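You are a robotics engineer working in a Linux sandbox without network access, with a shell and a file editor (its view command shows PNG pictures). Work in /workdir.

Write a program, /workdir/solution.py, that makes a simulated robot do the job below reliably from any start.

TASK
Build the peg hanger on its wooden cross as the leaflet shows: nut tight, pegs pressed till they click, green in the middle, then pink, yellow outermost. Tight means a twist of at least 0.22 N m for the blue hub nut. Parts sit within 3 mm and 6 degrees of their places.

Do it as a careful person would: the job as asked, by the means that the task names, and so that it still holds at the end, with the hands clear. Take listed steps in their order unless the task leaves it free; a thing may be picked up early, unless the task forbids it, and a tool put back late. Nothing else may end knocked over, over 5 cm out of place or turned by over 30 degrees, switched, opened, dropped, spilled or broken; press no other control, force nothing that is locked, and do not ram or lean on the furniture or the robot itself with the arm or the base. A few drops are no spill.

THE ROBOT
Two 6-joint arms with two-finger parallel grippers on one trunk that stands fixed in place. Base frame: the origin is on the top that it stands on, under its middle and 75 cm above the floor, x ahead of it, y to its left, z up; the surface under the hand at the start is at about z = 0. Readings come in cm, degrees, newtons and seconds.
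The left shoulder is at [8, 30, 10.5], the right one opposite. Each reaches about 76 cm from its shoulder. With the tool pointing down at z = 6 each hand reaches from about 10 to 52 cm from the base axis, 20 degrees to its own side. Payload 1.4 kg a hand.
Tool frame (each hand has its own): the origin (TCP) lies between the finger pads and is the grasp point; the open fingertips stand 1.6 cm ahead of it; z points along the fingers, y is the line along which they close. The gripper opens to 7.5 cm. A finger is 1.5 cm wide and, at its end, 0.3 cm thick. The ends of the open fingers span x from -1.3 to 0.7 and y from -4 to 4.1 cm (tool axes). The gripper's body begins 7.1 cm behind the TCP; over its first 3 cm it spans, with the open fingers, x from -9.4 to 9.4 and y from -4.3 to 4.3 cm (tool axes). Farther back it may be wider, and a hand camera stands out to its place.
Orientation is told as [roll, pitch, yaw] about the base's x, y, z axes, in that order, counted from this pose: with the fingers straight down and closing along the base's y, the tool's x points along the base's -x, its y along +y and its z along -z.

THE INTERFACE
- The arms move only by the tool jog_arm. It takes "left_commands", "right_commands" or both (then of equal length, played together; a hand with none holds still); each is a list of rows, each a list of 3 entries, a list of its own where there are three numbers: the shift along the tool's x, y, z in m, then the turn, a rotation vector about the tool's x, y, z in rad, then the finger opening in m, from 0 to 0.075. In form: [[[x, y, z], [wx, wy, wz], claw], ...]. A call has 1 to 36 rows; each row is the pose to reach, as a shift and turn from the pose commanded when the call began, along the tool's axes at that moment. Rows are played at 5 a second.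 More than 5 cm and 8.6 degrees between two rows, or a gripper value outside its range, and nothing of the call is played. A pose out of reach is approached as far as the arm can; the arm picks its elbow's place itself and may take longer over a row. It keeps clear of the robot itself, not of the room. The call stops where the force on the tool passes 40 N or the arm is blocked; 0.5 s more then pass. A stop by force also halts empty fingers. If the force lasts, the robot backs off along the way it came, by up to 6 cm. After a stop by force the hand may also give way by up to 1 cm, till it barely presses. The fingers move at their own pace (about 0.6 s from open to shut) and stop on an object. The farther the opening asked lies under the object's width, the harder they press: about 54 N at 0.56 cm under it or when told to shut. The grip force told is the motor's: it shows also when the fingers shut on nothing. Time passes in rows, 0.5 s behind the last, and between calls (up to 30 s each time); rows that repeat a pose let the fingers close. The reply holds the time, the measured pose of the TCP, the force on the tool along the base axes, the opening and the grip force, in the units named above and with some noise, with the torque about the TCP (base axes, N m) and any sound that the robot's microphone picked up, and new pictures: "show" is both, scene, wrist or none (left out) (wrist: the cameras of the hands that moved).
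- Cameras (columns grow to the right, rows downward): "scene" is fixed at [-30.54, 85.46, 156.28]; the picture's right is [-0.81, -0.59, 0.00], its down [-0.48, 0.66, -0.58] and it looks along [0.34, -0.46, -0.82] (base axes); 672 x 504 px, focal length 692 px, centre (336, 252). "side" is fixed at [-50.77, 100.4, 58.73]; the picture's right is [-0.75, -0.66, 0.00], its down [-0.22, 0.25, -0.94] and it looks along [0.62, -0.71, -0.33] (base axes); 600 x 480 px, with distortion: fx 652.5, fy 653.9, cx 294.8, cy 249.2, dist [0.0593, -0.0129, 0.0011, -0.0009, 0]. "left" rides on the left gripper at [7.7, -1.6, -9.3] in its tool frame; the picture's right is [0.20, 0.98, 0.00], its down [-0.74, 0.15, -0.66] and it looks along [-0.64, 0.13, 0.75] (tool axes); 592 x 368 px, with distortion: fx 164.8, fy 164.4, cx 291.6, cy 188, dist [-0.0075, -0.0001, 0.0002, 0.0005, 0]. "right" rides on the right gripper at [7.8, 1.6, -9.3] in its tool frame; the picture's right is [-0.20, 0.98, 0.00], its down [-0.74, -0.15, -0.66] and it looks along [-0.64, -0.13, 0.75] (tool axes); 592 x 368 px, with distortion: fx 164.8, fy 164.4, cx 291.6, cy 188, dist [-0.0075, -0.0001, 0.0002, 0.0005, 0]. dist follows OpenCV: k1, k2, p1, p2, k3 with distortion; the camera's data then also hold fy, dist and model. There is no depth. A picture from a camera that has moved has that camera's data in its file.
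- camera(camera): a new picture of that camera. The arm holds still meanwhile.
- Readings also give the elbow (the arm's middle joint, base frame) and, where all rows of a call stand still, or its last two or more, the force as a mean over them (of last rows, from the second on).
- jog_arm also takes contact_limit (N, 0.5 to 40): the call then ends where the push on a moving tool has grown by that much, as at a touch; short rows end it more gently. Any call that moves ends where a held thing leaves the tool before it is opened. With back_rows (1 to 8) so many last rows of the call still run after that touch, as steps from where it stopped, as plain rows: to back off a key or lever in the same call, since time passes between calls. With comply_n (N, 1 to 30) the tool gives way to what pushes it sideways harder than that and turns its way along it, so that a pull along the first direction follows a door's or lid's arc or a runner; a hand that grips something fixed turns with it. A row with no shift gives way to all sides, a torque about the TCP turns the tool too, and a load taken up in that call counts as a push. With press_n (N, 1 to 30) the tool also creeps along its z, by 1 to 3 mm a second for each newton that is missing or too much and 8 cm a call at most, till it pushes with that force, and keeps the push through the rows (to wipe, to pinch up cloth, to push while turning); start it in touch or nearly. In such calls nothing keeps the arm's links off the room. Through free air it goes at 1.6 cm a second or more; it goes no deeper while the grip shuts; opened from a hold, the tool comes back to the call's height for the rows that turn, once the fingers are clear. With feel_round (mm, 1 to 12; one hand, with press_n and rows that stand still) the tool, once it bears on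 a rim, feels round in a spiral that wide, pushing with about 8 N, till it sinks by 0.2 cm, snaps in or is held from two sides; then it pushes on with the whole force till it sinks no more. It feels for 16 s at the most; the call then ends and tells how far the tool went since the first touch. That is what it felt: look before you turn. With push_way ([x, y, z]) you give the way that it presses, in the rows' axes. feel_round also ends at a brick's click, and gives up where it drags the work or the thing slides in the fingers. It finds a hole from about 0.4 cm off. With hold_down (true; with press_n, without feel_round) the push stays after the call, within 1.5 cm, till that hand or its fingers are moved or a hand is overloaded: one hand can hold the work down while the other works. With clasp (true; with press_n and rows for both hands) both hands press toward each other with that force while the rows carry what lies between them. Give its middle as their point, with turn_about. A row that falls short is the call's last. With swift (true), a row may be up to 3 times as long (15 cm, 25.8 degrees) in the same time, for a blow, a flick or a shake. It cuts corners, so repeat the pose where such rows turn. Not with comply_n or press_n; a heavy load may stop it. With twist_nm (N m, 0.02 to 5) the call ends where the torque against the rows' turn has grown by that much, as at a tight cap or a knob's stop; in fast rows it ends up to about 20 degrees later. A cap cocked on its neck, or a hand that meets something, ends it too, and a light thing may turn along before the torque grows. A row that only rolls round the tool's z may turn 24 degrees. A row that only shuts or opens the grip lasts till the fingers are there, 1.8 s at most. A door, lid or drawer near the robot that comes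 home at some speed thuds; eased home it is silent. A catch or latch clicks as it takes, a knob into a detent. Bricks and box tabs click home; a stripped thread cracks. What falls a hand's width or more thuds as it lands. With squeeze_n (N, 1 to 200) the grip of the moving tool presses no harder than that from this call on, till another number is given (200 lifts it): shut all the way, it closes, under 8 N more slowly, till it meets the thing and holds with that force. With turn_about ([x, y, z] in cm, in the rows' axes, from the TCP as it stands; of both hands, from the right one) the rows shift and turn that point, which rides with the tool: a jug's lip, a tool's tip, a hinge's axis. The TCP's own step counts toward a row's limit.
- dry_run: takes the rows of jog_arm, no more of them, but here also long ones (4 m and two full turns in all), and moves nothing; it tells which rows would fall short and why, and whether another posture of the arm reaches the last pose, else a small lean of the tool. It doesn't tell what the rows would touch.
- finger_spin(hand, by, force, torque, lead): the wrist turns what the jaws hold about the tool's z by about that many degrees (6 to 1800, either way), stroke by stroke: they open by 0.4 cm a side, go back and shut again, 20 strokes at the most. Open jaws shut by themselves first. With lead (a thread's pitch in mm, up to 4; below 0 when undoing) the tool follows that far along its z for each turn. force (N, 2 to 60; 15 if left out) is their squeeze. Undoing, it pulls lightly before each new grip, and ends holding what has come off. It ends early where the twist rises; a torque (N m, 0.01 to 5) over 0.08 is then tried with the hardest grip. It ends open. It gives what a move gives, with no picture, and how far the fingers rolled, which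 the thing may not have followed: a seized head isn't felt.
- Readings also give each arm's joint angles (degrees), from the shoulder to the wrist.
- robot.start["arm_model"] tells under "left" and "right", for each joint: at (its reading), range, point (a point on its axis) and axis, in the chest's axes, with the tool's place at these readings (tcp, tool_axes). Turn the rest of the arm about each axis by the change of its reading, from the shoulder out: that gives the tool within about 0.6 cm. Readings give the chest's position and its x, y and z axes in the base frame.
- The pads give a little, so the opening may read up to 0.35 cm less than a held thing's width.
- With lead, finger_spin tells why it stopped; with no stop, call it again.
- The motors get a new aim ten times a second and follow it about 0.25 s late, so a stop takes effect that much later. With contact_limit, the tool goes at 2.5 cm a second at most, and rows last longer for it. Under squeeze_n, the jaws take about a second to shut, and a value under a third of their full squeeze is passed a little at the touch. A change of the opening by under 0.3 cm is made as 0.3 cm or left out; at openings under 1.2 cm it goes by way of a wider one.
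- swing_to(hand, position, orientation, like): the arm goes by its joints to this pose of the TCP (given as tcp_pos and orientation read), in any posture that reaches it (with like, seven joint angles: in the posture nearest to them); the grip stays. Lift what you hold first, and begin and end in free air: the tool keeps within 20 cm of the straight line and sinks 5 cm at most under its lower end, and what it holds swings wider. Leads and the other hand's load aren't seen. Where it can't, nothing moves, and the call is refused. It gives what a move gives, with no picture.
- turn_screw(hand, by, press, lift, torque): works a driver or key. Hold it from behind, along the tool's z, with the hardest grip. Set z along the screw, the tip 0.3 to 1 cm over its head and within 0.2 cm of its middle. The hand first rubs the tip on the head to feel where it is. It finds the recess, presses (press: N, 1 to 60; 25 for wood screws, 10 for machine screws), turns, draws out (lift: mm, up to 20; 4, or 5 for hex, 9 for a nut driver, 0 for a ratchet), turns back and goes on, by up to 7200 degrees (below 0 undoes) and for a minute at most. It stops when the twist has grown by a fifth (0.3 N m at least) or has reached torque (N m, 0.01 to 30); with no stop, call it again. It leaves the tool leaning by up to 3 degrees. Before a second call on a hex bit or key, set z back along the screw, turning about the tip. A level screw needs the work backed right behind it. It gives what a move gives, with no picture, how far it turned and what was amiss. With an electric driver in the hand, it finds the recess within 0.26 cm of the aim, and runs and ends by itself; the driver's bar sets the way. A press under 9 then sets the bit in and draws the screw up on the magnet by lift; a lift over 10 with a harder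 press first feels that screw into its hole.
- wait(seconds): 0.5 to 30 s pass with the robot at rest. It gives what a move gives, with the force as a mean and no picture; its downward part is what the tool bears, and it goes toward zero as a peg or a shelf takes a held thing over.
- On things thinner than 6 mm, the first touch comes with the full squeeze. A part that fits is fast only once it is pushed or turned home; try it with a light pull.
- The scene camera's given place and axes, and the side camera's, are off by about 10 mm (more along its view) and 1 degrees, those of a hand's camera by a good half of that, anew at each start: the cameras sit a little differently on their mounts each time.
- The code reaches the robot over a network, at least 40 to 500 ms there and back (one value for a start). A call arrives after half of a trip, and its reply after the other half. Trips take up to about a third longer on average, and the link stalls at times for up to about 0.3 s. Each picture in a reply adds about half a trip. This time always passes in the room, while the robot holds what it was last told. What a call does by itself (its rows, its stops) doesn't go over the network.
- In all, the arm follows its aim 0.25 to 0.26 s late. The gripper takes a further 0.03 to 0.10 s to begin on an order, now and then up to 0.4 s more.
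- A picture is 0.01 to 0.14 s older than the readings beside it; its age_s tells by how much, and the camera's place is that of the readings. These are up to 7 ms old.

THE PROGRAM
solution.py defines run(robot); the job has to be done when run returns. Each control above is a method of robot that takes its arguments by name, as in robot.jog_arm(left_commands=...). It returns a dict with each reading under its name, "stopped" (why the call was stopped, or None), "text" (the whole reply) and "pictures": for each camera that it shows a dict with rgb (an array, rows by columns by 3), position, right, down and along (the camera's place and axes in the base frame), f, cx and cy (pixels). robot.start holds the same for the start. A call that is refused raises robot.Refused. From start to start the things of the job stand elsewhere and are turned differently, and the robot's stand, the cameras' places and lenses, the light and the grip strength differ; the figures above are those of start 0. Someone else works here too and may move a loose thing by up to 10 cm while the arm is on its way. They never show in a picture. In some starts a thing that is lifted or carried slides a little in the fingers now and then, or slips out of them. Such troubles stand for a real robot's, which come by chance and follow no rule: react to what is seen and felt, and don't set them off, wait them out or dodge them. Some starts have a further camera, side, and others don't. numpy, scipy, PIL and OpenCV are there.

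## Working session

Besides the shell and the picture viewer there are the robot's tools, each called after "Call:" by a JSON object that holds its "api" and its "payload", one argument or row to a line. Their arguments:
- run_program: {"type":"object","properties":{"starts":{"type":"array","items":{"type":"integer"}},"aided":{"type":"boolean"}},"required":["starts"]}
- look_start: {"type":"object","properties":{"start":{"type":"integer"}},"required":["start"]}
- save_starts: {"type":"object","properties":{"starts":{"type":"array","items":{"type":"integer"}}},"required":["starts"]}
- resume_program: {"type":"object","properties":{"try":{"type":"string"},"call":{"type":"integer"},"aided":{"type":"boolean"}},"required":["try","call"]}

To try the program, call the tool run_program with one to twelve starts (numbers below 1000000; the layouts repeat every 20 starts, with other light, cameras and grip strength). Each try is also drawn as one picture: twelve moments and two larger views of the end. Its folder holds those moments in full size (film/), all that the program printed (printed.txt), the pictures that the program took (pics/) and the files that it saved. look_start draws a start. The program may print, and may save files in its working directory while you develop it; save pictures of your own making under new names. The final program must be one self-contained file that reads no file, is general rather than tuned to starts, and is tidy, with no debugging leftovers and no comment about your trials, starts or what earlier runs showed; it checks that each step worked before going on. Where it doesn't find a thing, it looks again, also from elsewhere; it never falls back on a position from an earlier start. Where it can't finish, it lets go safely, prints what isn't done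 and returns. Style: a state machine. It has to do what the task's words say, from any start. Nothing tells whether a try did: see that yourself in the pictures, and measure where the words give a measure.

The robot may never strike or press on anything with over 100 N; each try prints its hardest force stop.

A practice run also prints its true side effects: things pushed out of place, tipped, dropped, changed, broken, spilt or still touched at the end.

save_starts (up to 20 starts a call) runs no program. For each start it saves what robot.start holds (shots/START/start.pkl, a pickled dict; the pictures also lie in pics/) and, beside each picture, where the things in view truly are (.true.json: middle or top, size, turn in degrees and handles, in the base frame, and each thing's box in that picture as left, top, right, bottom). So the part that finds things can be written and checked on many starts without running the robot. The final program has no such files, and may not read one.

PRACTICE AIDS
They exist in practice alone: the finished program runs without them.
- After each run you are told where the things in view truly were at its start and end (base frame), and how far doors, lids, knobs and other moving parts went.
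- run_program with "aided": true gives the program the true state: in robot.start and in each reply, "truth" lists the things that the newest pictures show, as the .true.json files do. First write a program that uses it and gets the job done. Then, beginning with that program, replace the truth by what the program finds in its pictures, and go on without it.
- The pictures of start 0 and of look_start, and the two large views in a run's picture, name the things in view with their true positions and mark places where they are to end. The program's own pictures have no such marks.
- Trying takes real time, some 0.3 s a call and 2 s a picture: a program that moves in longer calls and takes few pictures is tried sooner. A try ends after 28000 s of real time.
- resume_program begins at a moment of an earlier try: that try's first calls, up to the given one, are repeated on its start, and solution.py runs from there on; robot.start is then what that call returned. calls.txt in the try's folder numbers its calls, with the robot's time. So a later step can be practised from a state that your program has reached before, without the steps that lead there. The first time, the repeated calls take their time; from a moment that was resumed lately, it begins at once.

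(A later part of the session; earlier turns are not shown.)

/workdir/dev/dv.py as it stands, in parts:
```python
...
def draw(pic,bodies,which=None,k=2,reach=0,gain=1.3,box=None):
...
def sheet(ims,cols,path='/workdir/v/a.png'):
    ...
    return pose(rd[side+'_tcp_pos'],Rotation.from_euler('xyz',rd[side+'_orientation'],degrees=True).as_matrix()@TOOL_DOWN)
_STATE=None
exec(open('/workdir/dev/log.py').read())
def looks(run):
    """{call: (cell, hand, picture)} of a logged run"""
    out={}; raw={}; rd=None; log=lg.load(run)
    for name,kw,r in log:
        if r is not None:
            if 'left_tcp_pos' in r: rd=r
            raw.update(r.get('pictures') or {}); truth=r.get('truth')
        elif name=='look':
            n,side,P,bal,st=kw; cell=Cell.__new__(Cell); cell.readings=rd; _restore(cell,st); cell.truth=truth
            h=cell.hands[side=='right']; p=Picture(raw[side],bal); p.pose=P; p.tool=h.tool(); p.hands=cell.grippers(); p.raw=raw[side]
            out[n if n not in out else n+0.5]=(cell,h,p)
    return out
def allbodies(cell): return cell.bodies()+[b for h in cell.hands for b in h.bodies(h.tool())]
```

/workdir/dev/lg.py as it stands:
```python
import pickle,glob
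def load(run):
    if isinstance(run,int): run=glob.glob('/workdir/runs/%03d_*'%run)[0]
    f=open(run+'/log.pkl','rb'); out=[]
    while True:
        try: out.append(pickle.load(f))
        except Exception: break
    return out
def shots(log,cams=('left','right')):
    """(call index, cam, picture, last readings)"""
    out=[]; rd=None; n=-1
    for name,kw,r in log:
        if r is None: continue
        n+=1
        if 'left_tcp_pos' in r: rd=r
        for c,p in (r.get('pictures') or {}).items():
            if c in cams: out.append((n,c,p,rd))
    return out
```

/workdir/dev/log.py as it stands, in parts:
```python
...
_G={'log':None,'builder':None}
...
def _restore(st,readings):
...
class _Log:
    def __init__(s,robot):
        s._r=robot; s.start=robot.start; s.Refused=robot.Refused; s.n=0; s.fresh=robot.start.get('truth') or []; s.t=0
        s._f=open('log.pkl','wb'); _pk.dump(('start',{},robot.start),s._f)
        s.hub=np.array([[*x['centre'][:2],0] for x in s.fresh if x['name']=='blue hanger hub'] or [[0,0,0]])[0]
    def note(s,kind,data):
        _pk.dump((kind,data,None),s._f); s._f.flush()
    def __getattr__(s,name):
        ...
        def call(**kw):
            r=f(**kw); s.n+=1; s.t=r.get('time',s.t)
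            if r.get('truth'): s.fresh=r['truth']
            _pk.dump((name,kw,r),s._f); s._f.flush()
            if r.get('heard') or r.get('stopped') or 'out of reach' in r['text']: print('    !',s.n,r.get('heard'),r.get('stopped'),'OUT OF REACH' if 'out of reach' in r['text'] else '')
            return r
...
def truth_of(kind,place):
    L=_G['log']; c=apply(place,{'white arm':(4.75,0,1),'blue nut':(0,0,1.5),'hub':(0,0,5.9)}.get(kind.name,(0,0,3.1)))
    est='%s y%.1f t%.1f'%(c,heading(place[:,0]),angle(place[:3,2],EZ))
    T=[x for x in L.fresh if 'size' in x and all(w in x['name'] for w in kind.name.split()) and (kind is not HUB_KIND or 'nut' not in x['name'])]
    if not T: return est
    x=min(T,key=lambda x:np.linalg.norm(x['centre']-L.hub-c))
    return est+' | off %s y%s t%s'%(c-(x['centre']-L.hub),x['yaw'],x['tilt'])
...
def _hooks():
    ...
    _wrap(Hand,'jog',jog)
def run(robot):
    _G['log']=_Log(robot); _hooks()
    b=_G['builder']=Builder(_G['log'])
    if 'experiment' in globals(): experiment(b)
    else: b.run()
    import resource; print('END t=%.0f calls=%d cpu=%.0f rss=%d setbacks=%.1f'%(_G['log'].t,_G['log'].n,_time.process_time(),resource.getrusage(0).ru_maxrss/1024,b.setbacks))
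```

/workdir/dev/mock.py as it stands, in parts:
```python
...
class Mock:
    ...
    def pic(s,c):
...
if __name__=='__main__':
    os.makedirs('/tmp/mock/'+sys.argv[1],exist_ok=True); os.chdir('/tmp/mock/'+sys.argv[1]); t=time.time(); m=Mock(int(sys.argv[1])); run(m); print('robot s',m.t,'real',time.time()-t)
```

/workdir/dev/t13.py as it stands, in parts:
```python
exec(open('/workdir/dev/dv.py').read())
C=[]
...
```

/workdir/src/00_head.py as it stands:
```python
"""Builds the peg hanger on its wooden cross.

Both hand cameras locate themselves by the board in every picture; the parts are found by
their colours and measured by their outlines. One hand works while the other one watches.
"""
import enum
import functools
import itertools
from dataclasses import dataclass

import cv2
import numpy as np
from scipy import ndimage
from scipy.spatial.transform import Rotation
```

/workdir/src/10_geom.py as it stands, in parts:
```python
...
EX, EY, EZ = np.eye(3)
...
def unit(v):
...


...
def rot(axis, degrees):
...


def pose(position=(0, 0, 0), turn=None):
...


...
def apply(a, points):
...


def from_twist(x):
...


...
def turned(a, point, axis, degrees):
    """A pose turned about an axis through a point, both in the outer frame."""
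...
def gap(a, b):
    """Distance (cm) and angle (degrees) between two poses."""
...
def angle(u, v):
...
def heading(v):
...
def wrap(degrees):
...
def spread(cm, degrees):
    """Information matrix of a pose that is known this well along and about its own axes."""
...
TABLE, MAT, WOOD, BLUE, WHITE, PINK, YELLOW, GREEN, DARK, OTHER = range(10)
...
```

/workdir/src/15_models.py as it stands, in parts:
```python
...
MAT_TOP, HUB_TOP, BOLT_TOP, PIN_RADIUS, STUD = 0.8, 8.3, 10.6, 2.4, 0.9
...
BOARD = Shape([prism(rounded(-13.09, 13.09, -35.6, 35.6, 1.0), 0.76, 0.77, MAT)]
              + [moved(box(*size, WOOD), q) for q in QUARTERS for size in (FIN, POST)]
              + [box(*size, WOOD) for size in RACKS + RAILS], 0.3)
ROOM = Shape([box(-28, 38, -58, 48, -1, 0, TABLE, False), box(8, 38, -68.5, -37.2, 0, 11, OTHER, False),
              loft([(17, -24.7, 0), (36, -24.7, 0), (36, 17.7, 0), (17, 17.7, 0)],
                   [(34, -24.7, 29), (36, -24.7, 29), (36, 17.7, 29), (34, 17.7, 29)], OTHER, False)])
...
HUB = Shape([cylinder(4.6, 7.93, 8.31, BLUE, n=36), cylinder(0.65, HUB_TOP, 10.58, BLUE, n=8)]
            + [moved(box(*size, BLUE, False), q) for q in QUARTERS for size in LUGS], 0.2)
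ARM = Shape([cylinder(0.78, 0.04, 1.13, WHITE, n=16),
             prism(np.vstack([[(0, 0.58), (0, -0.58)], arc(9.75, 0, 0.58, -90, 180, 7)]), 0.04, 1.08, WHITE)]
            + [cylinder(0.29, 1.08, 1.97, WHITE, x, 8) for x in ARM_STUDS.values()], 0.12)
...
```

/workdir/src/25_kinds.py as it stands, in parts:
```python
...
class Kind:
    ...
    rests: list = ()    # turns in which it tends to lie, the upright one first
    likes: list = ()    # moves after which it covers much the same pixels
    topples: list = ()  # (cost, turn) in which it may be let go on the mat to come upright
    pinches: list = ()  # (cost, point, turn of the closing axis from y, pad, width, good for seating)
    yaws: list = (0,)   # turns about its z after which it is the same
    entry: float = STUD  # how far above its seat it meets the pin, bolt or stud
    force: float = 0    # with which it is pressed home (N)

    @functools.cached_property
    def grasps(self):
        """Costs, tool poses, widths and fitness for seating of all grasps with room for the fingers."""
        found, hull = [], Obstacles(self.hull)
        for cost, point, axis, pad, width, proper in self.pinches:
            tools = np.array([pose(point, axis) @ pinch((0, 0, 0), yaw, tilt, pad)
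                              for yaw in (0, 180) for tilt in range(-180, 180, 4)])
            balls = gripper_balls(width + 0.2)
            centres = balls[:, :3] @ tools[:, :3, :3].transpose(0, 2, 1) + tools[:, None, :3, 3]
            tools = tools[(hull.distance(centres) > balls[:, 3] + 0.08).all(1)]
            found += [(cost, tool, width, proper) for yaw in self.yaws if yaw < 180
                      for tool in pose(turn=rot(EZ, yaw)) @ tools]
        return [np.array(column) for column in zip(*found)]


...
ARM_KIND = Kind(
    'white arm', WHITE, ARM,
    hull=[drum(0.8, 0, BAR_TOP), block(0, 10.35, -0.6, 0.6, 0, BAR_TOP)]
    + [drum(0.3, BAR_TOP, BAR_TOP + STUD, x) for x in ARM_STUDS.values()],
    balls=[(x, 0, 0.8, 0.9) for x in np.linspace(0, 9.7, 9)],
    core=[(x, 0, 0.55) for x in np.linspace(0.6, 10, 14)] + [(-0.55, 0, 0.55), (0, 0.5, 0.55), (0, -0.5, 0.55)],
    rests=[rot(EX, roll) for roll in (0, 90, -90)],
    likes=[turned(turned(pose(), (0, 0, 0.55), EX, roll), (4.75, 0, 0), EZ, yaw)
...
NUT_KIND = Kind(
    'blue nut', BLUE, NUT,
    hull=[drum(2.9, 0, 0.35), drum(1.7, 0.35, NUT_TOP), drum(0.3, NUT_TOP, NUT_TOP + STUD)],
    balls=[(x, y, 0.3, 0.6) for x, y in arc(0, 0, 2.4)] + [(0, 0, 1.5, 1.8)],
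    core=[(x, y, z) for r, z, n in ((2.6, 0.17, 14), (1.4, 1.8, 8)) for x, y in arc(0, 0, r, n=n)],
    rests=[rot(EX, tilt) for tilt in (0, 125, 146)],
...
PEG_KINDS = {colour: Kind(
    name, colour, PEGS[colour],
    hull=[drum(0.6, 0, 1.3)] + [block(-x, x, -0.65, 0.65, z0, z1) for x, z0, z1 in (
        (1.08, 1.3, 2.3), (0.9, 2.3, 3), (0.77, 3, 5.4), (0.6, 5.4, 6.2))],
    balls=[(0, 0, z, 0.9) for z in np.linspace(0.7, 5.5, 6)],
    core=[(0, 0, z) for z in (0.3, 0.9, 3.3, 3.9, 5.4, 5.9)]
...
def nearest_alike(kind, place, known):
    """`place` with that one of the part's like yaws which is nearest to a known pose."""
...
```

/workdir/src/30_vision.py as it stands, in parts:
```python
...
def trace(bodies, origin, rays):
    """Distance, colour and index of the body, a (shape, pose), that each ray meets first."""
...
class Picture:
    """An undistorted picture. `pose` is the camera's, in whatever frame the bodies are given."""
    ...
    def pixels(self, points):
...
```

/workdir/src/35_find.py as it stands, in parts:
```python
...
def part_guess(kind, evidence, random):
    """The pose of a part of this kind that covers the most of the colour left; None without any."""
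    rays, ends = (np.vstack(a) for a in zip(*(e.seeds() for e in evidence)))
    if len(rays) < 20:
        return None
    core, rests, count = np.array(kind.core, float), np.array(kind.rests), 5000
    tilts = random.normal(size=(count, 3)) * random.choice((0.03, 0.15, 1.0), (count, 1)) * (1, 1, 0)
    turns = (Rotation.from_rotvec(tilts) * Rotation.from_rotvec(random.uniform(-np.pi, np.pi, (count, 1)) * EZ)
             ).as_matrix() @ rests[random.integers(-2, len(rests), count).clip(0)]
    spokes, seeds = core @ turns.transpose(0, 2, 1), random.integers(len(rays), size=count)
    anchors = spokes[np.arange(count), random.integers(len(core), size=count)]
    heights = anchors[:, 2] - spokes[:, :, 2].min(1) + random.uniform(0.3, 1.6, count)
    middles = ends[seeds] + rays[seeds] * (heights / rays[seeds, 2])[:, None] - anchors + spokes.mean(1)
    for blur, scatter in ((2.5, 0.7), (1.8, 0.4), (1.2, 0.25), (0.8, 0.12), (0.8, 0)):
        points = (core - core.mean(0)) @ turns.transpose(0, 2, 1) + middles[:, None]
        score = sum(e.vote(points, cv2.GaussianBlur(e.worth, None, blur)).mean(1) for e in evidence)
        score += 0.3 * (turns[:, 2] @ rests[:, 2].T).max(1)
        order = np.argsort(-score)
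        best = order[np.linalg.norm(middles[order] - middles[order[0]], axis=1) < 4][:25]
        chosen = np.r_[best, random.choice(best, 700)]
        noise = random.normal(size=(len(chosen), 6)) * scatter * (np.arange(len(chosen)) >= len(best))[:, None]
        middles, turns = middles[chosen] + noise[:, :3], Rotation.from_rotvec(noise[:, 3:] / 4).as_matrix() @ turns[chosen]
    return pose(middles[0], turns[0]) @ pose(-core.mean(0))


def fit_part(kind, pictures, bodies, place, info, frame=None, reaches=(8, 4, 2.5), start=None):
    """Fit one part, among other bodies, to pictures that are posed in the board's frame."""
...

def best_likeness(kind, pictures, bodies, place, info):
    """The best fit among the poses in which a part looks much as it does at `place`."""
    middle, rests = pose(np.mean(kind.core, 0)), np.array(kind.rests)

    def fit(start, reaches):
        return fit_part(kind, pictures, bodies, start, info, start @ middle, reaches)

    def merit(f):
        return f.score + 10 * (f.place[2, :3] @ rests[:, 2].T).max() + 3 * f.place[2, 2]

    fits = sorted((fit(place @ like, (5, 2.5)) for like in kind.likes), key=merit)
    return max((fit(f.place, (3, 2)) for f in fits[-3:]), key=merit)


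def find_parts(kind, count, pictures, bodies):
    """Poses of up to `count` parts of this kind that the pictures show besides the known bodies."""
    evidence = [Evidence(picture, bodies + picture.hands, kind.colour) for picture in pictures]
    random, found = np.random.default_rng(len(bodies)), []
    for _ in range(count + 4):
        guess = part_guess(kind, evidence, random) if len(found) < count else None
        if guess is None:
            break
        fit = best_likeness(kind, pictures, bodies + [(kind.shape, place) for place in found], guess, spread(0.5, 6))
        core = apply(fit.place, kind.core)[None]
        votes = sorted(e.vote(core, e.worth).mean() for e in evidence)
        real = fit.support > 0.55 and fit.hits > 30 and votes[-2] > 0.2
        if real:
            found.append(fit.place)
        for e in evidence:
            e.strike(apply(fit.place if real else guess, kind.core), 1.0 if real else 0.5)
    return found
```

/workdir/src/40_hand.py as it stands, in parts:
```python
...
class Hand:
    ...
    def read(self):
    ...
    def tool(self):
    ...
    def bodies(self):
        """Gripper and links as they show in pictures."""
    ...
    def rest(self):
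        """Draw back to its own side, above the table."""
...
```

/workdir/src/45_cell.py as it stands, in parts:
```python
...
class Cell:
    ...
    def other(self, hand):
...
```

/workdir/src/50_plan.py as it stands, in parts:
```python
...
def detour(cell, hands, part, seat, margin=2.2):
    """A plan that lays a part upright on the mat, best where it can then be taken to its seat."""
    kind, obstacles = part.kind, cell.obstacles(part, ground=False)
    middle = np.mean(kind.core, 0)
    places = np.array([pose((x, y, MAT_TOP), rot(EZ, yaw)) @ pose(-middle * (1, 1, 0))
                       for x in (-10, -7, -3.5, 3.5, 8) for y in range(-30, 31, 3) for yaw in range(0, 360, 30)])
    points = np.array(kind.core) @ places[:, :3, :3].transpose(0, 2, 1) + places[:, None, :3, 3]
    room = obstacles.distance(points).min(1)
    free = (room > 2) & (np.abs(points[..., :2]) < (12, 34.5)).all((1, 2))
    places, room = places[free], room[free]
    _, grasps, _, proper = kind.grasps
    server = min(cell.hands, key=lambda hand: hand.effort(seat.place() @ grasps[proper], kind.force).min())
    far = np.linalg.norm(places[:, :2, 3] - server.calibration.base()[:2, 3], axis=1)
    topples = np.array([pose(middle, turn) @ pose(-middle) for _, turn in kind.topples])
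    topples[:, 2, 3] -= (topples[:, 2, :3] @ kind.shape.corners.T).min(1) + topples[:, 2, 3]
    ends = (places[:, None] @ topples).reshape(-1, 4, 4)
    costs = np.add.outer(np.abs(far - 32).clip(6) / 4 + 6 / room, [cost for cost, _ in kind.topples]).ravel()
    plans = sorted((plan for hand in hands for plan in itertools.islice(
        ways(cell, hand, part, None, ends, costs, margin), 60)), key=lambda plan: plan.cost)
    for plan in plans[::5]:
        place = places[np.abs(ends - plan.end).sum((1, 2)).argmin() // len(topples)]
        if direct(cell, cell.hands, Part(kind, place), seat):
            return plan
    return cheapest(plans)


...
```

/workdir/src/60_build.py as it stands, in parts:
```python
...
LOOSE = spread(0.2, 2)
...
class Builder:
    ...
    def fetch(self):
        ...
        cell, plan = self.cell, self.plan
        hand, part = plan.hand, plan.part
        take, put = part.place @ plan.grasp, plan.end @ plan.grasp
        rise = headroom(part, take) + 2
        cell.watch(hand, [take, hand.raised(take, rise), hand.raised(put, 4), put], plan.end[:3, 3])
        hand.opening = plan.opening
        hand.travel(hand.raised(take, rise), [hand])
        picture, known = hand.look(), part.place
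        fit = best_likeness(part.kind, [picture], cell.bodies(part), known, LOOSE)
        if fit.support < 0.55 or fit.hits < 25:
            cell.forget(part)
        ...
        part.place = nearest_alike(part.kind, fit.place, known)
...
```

```bash
cd /workdir; python - <<'E'
def sub(f,a,b,n=1):
    s=open(f).read(); assert s.count(a)>=1,(f,a); open(f,'w').write(s.replace(a,b) if n==0 else s.replace(a,b,n))
sub('dev/log.py',"""        s.hub=np.array([[*x['centre'][:2],0] for x in s.fresh if x['name']=='blue hanger hub'] or [[0,0,0]])[0]
""","""        s.hub=None; s.find()
    def find(s):
        for x in s.fresh:
            if s.hub is None and x['name'] in('blue hanger hub','peg hanger board'): s.hub=np.array([*x['centre'][:2],0])
""")
sub('dev/log.py',"if r.get('truth'): s.fresh=r['truth']","if r.get('truth'): s.fresh=r['truth']; s.find()")
sub('dev/log.py',"if not T: return est","if not T or L.hub is None: return est")
sub('dev/log.py',"""def run(robot):
    _G['log']=_Log(robot); _hooks()
""","""def run(robot):
    import builtins,sys
    global print
    out=open('trace.txt','w')
    def print(*a,**k):
        builtins.print(*a,file=out,flush=True); t=str(a[0])
        if _G.get('loud') or t.split(' ')[0] in('END','Not','The') or t.split(' ')[0].endswith(':'): builtins.print(*a)
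    _G['log']=_Log(robot); _hooks()
""")
sub('dev/mock.py',"m=Mock(int(sys.argv[1])); run(m)","m=Mock(int(sys.argv[1])); _G['loud']=1; run(m)")
s=open('dev/dv.py').read()
s=s[:s.index('_STATE=None')]+'''exec(open('/workdir/dev/log.py').read())
HUBS={0:(35,4),1:(30,9),2:(30,4),3:(35,9),4:(30,-1),5:(35,9),6:(30,-6),7:(35,-1),8:(35,4),9:(30,14),10:(35,4),11:(35,4),12:(35,14),13:(35,14),14:(30,4),15:(30,-6),16:(35,4),17:(35,4),18:(30,-1),19:(35,4)}
def rundir(t,k): return glob.glob('/workdir/runs/%03d_start%d'%(t,k))[0]
def looks(t,k,lo=0,hi=1e9):
    """[(call, cell, hand, picture)] of a logged run"""
    out=[]; raw={}; rd=None; truth=None
    for name,kw,r in lg.stream(rundir(t,k)):
        if r is not None:
            if 'left_tcp_pos' in r: rd=r
            raw.update(r.get('pictures') or {}); truth=r.get('truth') or truth
        elif name=='look' and lo<=kw[0]<=hi:
            n,side,P,bal,located,st=kw; cell=_restore(st,{a:b for a,b in rd.items() if a!='pictures'}); cell.truth=truth
            h=cell.hands[side=='right']; p=Picture(raw[side],bal); p.pose=P; p.located=located; p.hands=h.bodies()+cell.other(h).bodies(); p.raw=raw[side]
            out.append((n,cell,h,p))
    return out
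def states(t,k):
    """[(call, name, cell)] at the begin of each state"""
    out=[]; rd=None
    for name,kw,r in lg.stream(rundir(t,k)):
        if r is not None:
            if 'left_tcp_pos' in r: rd={a:b for a,b in r.items() if a!='pictures'}
        elif name=='state': out.append((kw[0],kw[1],_restore(kw[2],rd)))
    return out
def allbodies(cell): return cell.bodies()+[b for h in cell.hands for b in h.bodies()+h.load(h.tool())]
def true_parts(k):
    """true start poses (tilt axis unknown) as (kind, place, tilt)"""
    seen={}
    for f in glob.glob(f'/workdir/shots/{k%20}/pics/000_*.true.json'):
        for x in json.load(open(f))['things']:
            if 'size' in x: seen[(x['name'],tuple(np.round(x['centre'])))]=x
    out=[]
    for x in seen.values():
        c=np.array(x['centre'])-(*HUBS[k%20],0); n=x['name']
        if 'arm' in n: out.append((ARM_KIND,pose(c,rot(EZ,x['yaw'])@rot(EX,90*(x['tilt']>60)))@pose((-4.75,0,-1)),x['tilt']))
        elif 'nut' in n: out.append((NUT_KIND,pose(c-(0,0,1.5)),x['tilt']))
    for (x,y),c in zip(itertools.product((-7.5,-.5,6.5),(-31,-25,-19)),(PINK,YELLOW)*3+(PINK,GREEN,YELLOW)): out.append((PEG_KINDS[c],pose((x,y,1.4),rot(EZ,-90)),0))
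    return out
def crop(pic,bodies,which,points,k=5,reach=3,pad=12,gain=1.2):
    px=pic.pixels(points); lo=np.maximum(px.min(0)-pad,0); hi=np.minimum(px.max(0)+pad,pic.size)
    if (hi-lo).min()<10: return np.zeros((10,10,3),np.uint8)
    return draw(pic,bodies,which,k,reach,gain,(*lo,*hi))
'''
open('dev/dv.py','w').write(s)
open('dev/lg.py','a').write('''def stream(run):
    f=open(run+'/log.pkl','rb')
    while True:
        try: yield pickle.load(f)
        except Exception: break
''')
E
cat > /tmp/a.py <<'E'
exec(open('/workdir/dev/dv.py').read())
L=looks(9,3,4,9)
ims=[draw(p,[],[],1.3,0,1.1) for n,c,h,p in L]
print([(n,h.side) for n,c,h,p in L]); sheet(ims,2)
E
OMP_NUM_THREADS=1 python /tmp/a.py
```

```text
[(4, 'left'), (5, 'right'), (6, 'left'), (7, 'left'), (8, 'right'), (9, 'right')]
```

View /workdir/v/a.png

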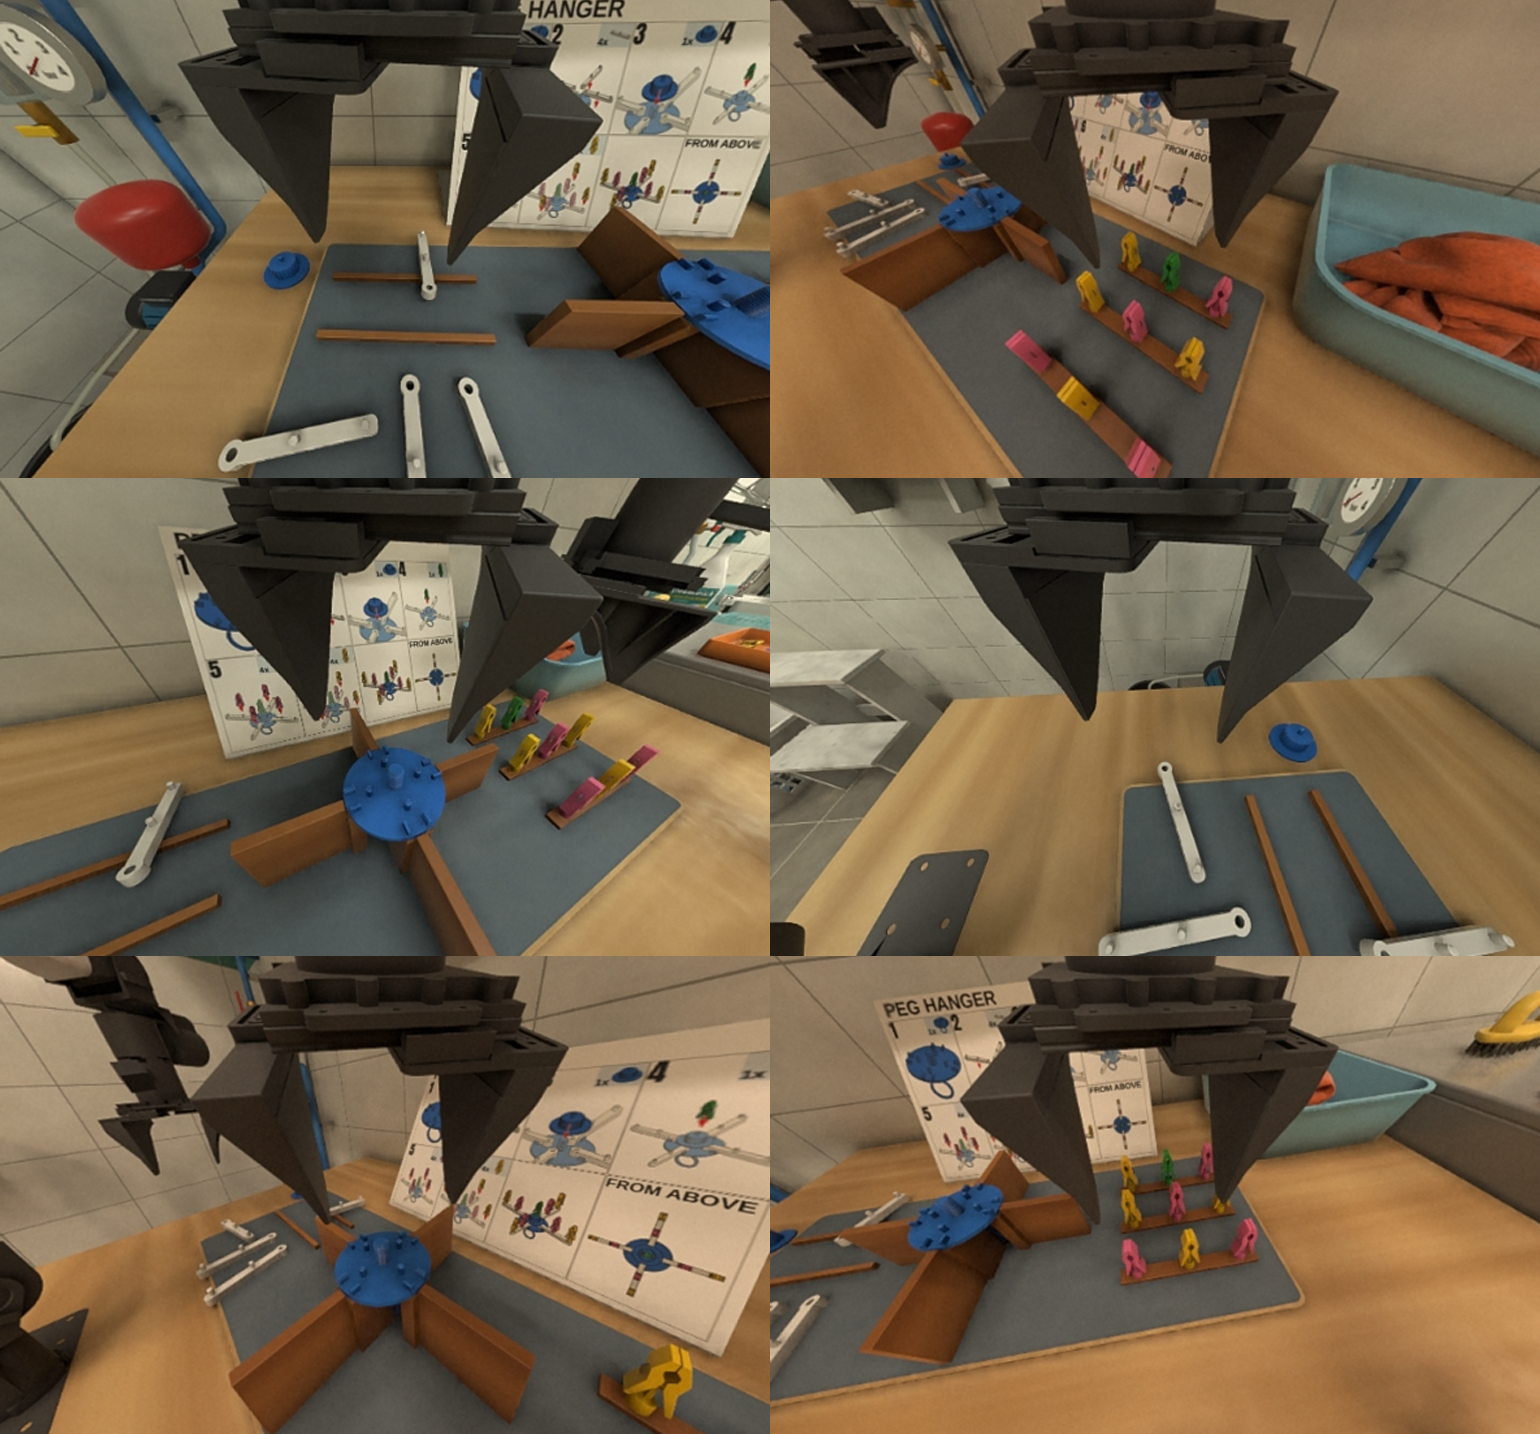

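```bash
cd /workdir; cat > /tmp/a.py <<'E'
exec(open('/workdir/dev/dv.py').read())
ims=[]
for k,near in ((3,(-7.7,32.4)),(3,(-8.8,24.1)),(13,(0.2,38.9)),(13,(-3.8,20.4))):
    L=looks(9,k,4,9); T=true_parts(k)
    i=min(range(len(T)),key=lambda i:np.linalg.norm(apply(T[i][1],(4.75,0,0))[:2]-near))
    for n,c,h,p in L:
        if h.side!='left': continue
        B=[(BOARD,pose()),(ROOM,pose()),(HUB,pose())]+[(t[0].shape,t[1]) for t in T]+p.hands
        im=crop(p,B,[3+i],apply(T[i][1],ARM.corners),4,3,8)
        if im.shape[0]>im.shape[1]: im=np.ascontiguousarray(np.rot90(im))
        ims.append(im[:260,:520])
sheet(ims,3)
E
OMP_NUM_THREADS=1 python /tmp/a.py
```

```text
(no output)
```

View /workdir/v/a.png

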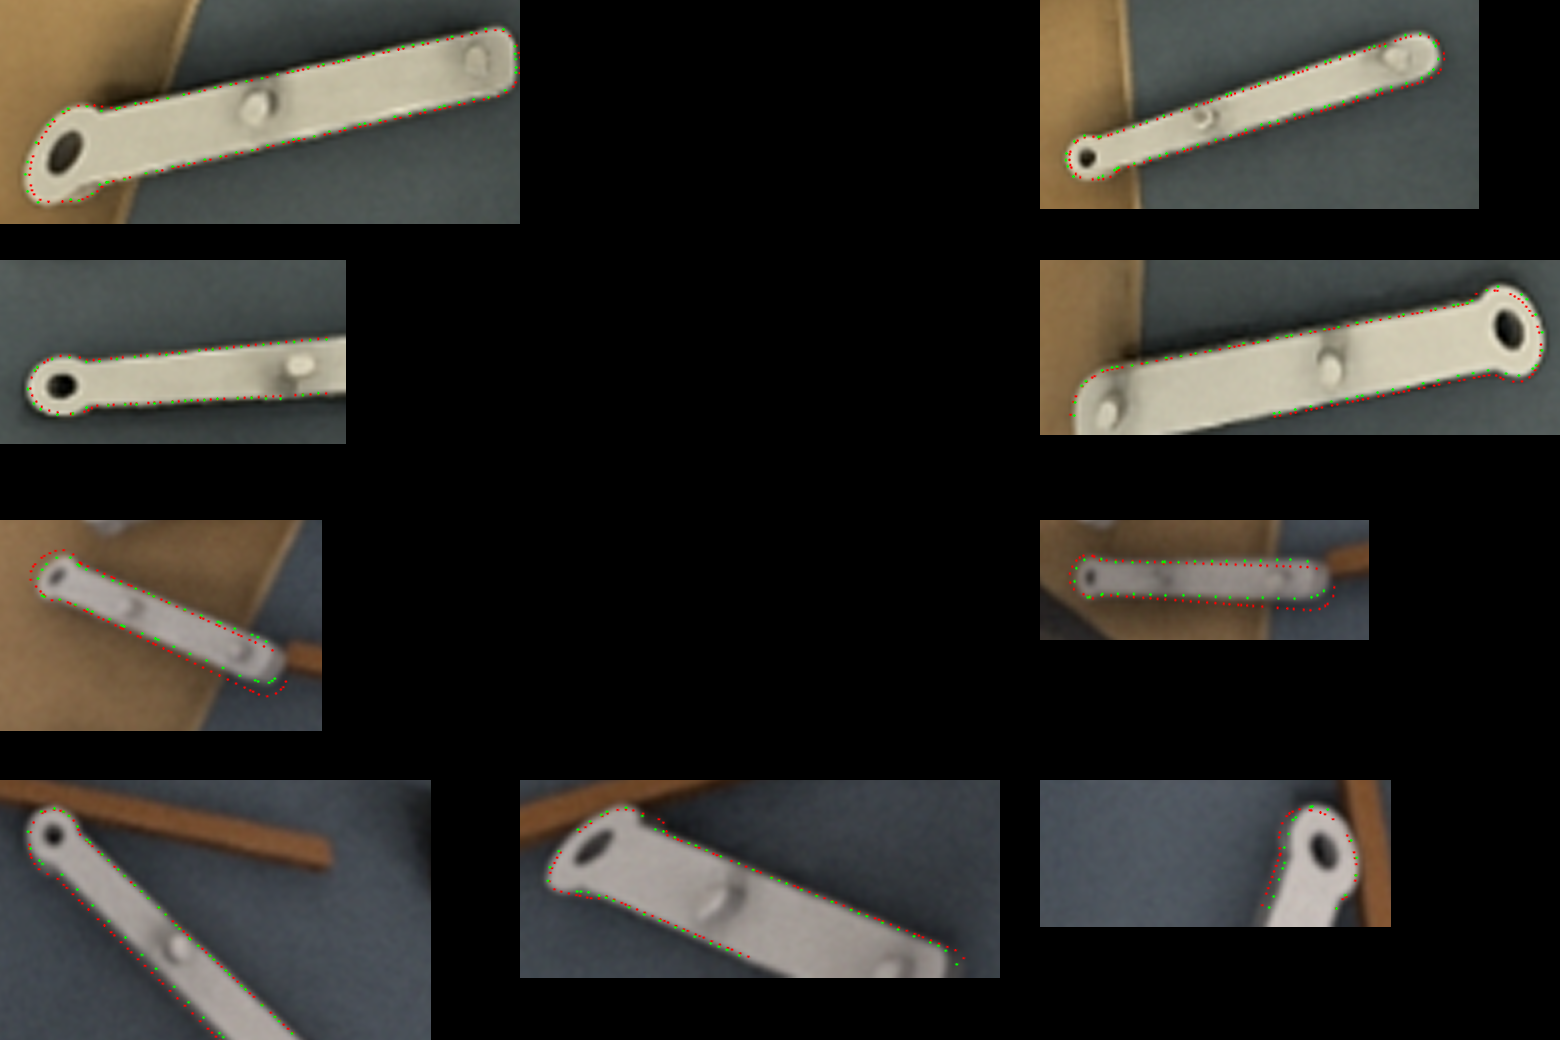

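```bash
cd /workdir; cat > /tmp/a.py <<'E'
exec(open('/workdir/dev/dv.py').read())
L=looks(9,6,4,9)[:5]+looks(9,4,4,9)[:4]
ims=[draw(p,[],[],0.88,0,1.1) for n,c,h,p in L]
print([(n,h.side,p.located) for n,c,h,p in L]); sheet(ims,3)
E
OMP_NUM_THREADS=1 python /tmp/a.py
```

```text
[(4, 'left', True), (5, 'right', True), (6, 'left', True), (7, 'right', True), (8, 'right', True), (4, 'left', True), (5, 'right', True), (6, 'left', True), (7, 'right', True)]
```

View /workdir/v/a.png

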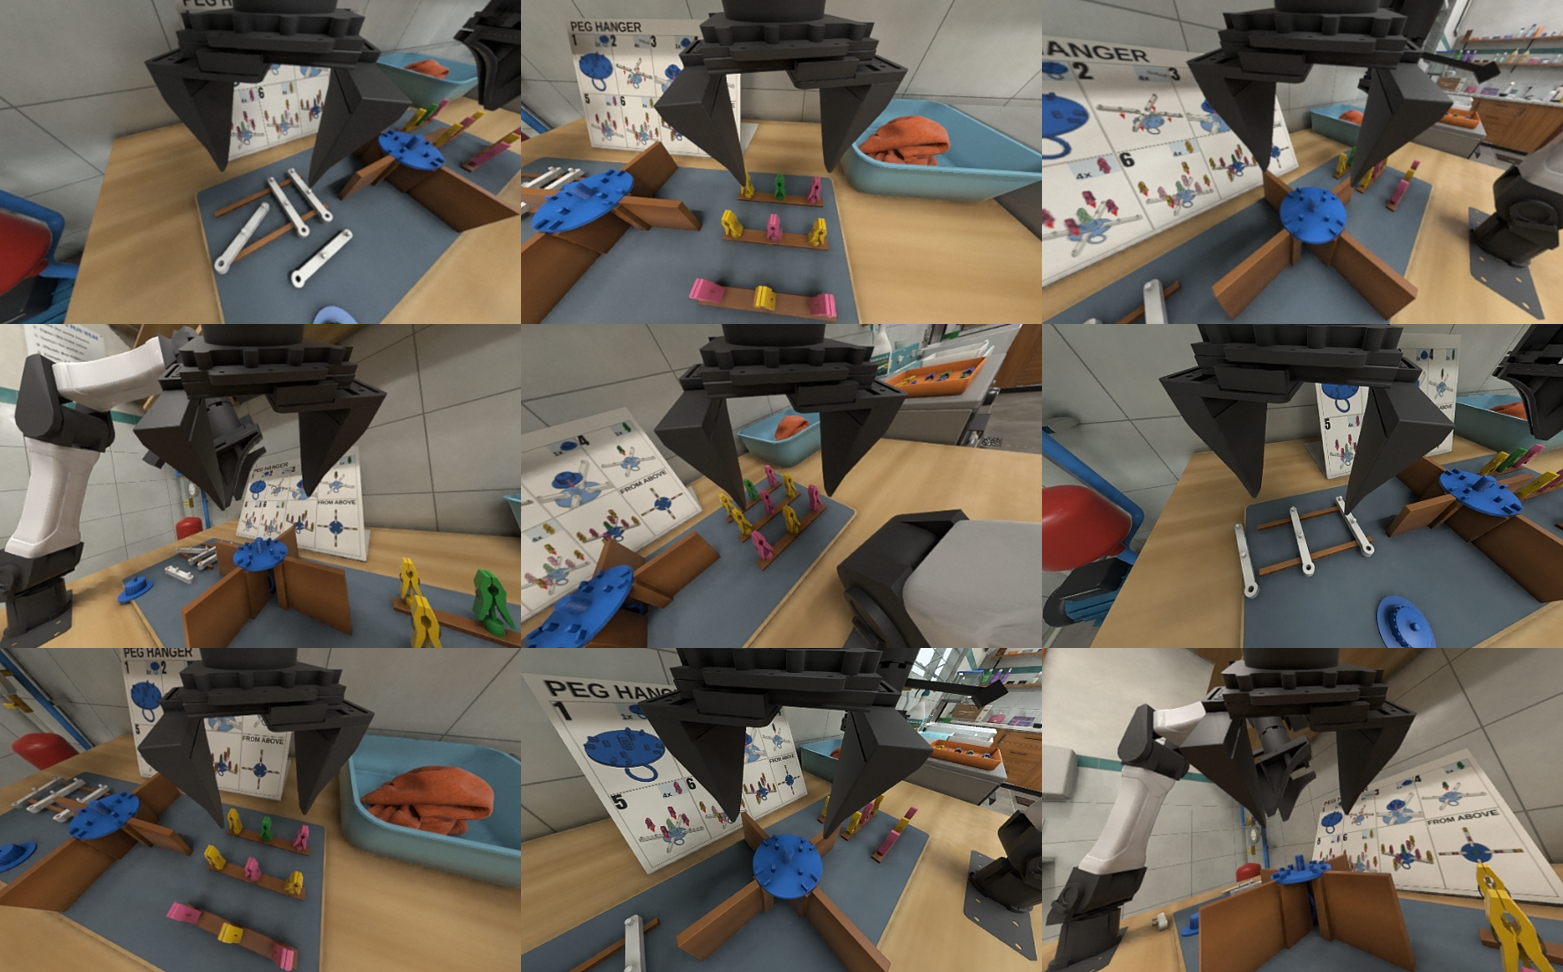

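```bash
cd /workdir; cat > /tmp/ed.py <<'E'
def sub(f,a,b,n=1):
    f='/workdir/'+f; s=open(f).read(); assert s.count(a)>=1,(f,a); open(f,'w').write(s.replace(a,b) if n==0 else s.replace(a,b,n))
def between(f,a,b,new):
    """replace from the start of a up to (not including) b; b=None: to the end"""
    f='/workdir/'+f; s=open(f).read(); i=s.index(a); j=len(s) if b is None else s.index(b,i+1); open(f,'w').write(s[:i]+new+s[j:])
E
cp /tmp/ed.py dev/ed.py; python - <<'E'
exec(open('/workdir/dev/ed.py').read())
sub('src/00_head.py','from scipy import ndimage\n','from scipy import ndimage, optimize\n')
sub('src/25_kinds.py','''    @functools.cached_property
    def grasps(self):''','''    @functools.cached_property
    def middle(self):
        return np.mean(self.core, 0)

    @functools.cached_property
    def ups(self):
        """The directions that may point up when it lies at rest."""
        return np.array([rot(EZ, yaw) @ rest[2] for rest in self.rests for yaw in self.yaws])

    @functools.cached_property
    def grasps(self):''')
sub('src/25_kinds.py',"rests=[rot(EX, roll) for roll in (0, 90, -90)],","rests=[rot(EX, roll) for roll in (0, 90, -90, 140, -140)],")
between('src/35_find.py','def best_likeness','def find_parts','''def settled(kind, place, bodies):
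    """The nearest pose in which a part rests on what lies under it."""
    own = kind.shape.points[::2]
    ceiling = apply(place, own)[:, 2] + 0.5
    up = place[:3, :3] @ kind.ups[(kind.ups @ place[2, :3]).argmax()]
    place = turned(place, apply(place, kind.middle), np.cross(up, EZ) + 1e-9, angle(up, EZ))
    for _ in range(3):
        points, middle = apply(place, own), apply(place, kind.middle)
        rays = unit(points - middle - 300 * EZ)
        floor = middle[2] + 300 + rays[:, 2] * trace(bodies, middle + 300 * EZ, rays)[0]
        floor = np.where(floor < ceiling, floor, floor.clip(max=MAT_TOP)).clip(0) + 0.05
        rises = np.c_[np.ones(len(own)), np.cross(points - middle, EZ)[:, :2]]
        x = optimize.linprog((1, 0, 0), -rises, points[:, 2] - floor, bounds=[(None, None)] + [(-0.2, 0.2)] * 2).x
        place = pose(middle) @ from_twist(np.r_[0, 0, x, 0]) @ pose(-middle) @ place
    return place


def best_likeness(kind, pictures, bodies, place, trust=0.0):
    """The best fit among the poses in which a loose part looks much as it does at `place`.

    Poses at rest are preferred, and `place` itself by the share `trust`.
    """
    def fit(start, rests, reaches):
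        start = settled(kind, start, bodies) if rests else start
        info = spread((0.5, 0.5, 0.05), (1, 1, 6)) if rests else spread(0.5, 6)
        new = fit_part(kind, pictures, bodies, start, info, pose(apply(start, kind.middle)), reaches)
        same = gap(nearest_alike(kind, new.place, place), place)[1] < 25
        new.merit = new.score * (1 + 0.15 * rests + trust * same) + 3 * rests + 3 * new.place[2, 2]
        return new

    fits = sorted((fit(place @ like, False, (5, 2.5)) for like in kind.likes), key=lambda f: -f.merit)
    fits = fits[:1] + [fit(f.place, True, (4, 2)) for f in fits[:4]]
    return max(fits, key=lambda f: f.merit)


''')
sub('src/35_find.py',"for place in found], guess, spread(0.5, 6))","for place in found], guess)")
sub('src/35_find.py',"""    core, rests, count = np.array(kind.core, float), np.array(kind.rests), 5000
""","""    core, rests, count = kind.core - kind.middle, np.array(kind.rests), 5000
""")
sub('src/35_find.py',"- anchors + spokes.mean(1)\n","- anchors\n")
sub('src/35_find.py',"points = (core - core.mean(0)) @ turns","points = core @ turns")
sub('src/35_find.py',"(turns[:, 2] @ rests[:, 2].T).max(1)","(turns[:, 2] @ kind.ups.T).max(1)")
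sub('src/35_find.py',"@ pose(-core.mean(0))","@ pose(-kind.middle)")
sub('src/35_find.py',"random.integers(-2, len(rests), count)","random.integers(-4, len(rests), count)")
sub('src/50_plan.py',"    middle = np.mean(kind.core, 0)\n","    middle = kind.middle\n")
sub('src/60_build.py',"cell.bodies(part), known, LOOSE)","cell.bodies(part), known, trust=0.25)")
E
cat > dev/f1.py <<'E'
"""offline finder test: f1.py TRY LO HI STARTS..."""
exec(open('/workdir/dev/dv.py').read())
import time
t,lo,hi=map(int,sys.argv[1:4])
for k in map(int,sys.argv[4:]):
    L=looks(t,k,lo,hi); pics=[p for n,c,h,p in L if p.located]; T=true_parts(k); B=[(BOARD,pose()),(ROOM,pose()),(HUB,pose())]; t0=time.process_time(); out=[]
    for kind,n in ((ARM_KIND,4),(NUT_KIND,1),(PEG_KINDS[GREEN],1),(PEG_KINDS[PINK],4),(PEG_KINDS[YELLOW],4)):
        F=find_parts(kind,n,pics,B); B=B+[(kind.shape,f) for f in F]
        if len(F)<n: out.append('MISSING %d %s'%(n-len(F),kind.name))
        c={ARM_KIND:(4.75,0,1),NUT_KIND:(0,0,1.5)}.get(kind,(0,0,3.1))
        for f in F:
            x=min([x for x in T if x[0] is kind],key=lambda x:np.linalg.norm(apply(x[1],c)-apply(f,c)))
            d=apply(f,c)-apply(x[1],c); dy=0 if kind is NUT_KIND else wrap(heading(nearest_alike(kind,f,x[1])[:,0])-heading(x[1][:,0])); dt=angle(f[:3,2],EZ)-x[2]
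            if np.abs(d).max()>0.2 or abs(dy)>5 or abs(dt)>3: out.append('%s at %s off %s yaw %.0f tilt %.0f(%d)'%(kind.name,apply(x[1],c)[:2],d,dy,dt+x[2],x[2]))
    print(k,len(pics),'pics cpu %.0f'%(time.process_time()-t0),*out,sep='\n    ' if out else ' ')
E
export OMP_NUM_THREADS=1; python dev/f1.py 9 4 9 1 2 3 4 > /tmp/o1 2>&1 & python dev/f1.py 9 4 9 5 6 13 15 > /tmp/o2 2>&1; wait; cat /tmp/o1 /tmp/o2
```

```text
1
    6
    pics cpu 28
    white arm at [-7.9 37.1] off [-0.01 -0.04  0.21] yaw 0 tilt 6(9)
    white arm at [ 7.6 35.7] off [ 0.03  0.28 -0.73] yaw 0 tilt 164(0)
    green peg at [  6.5 -25. ] off [-0.01 -0.03  0.01] yaw -12 tilt 0(0)
    MISSING 1 pink peg
    yellow peg at [ -0.5 -31. ] off [-0.01 -0.05  0.02] yaw 5 tilt 0(0)
2
    6
    pics cpu 26
    MISSING 1 pink peg
3
    6
    pics cpu 24
    white arm at [-8.8 18.5] off [ 0.1  -0.48 -0.23] yaw -0 tilt 78(0)
4
    6
    pics cpu 28
    MISSING 1 white arm
    yellow peg at [ -0.5 -31. ] off [ 0.02 -0.06  0.02] yaw 7 tilt 0(0)
5
    6
    pics cpu 30
    white arm at [ 3.2 18. ] off [-0.07  0.03 -0.82] yaw 0 tilt 176(0)
    green peg at [  6.5 -25. ] off [-0.03 -0.03  0.03] yaw 6 tilt 1(0)
6
    6
    pics cpu 31
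    white arm at [ 3.2 22.5] off [-0.06 -0.01  0.08] yaw -0 tilt 7(0)
13
    6
    pics cpu 24
    white arm at [ 0.2 38.9] off [ 0.11 -0.06 -0.66] yaw 0 tilt 168(17)
    pink peg at [ -7.5 -31. ] off [ 0.03 -0.04  0.03] yaw 7 tilt 0(0)
15
    6
    pics cpu 27
    white arm at [-14.6  20.2] off [ 0.03 -0.01 -0.01] yaw 0 tilt 7(10)
    MISSING 2 pink peg
```

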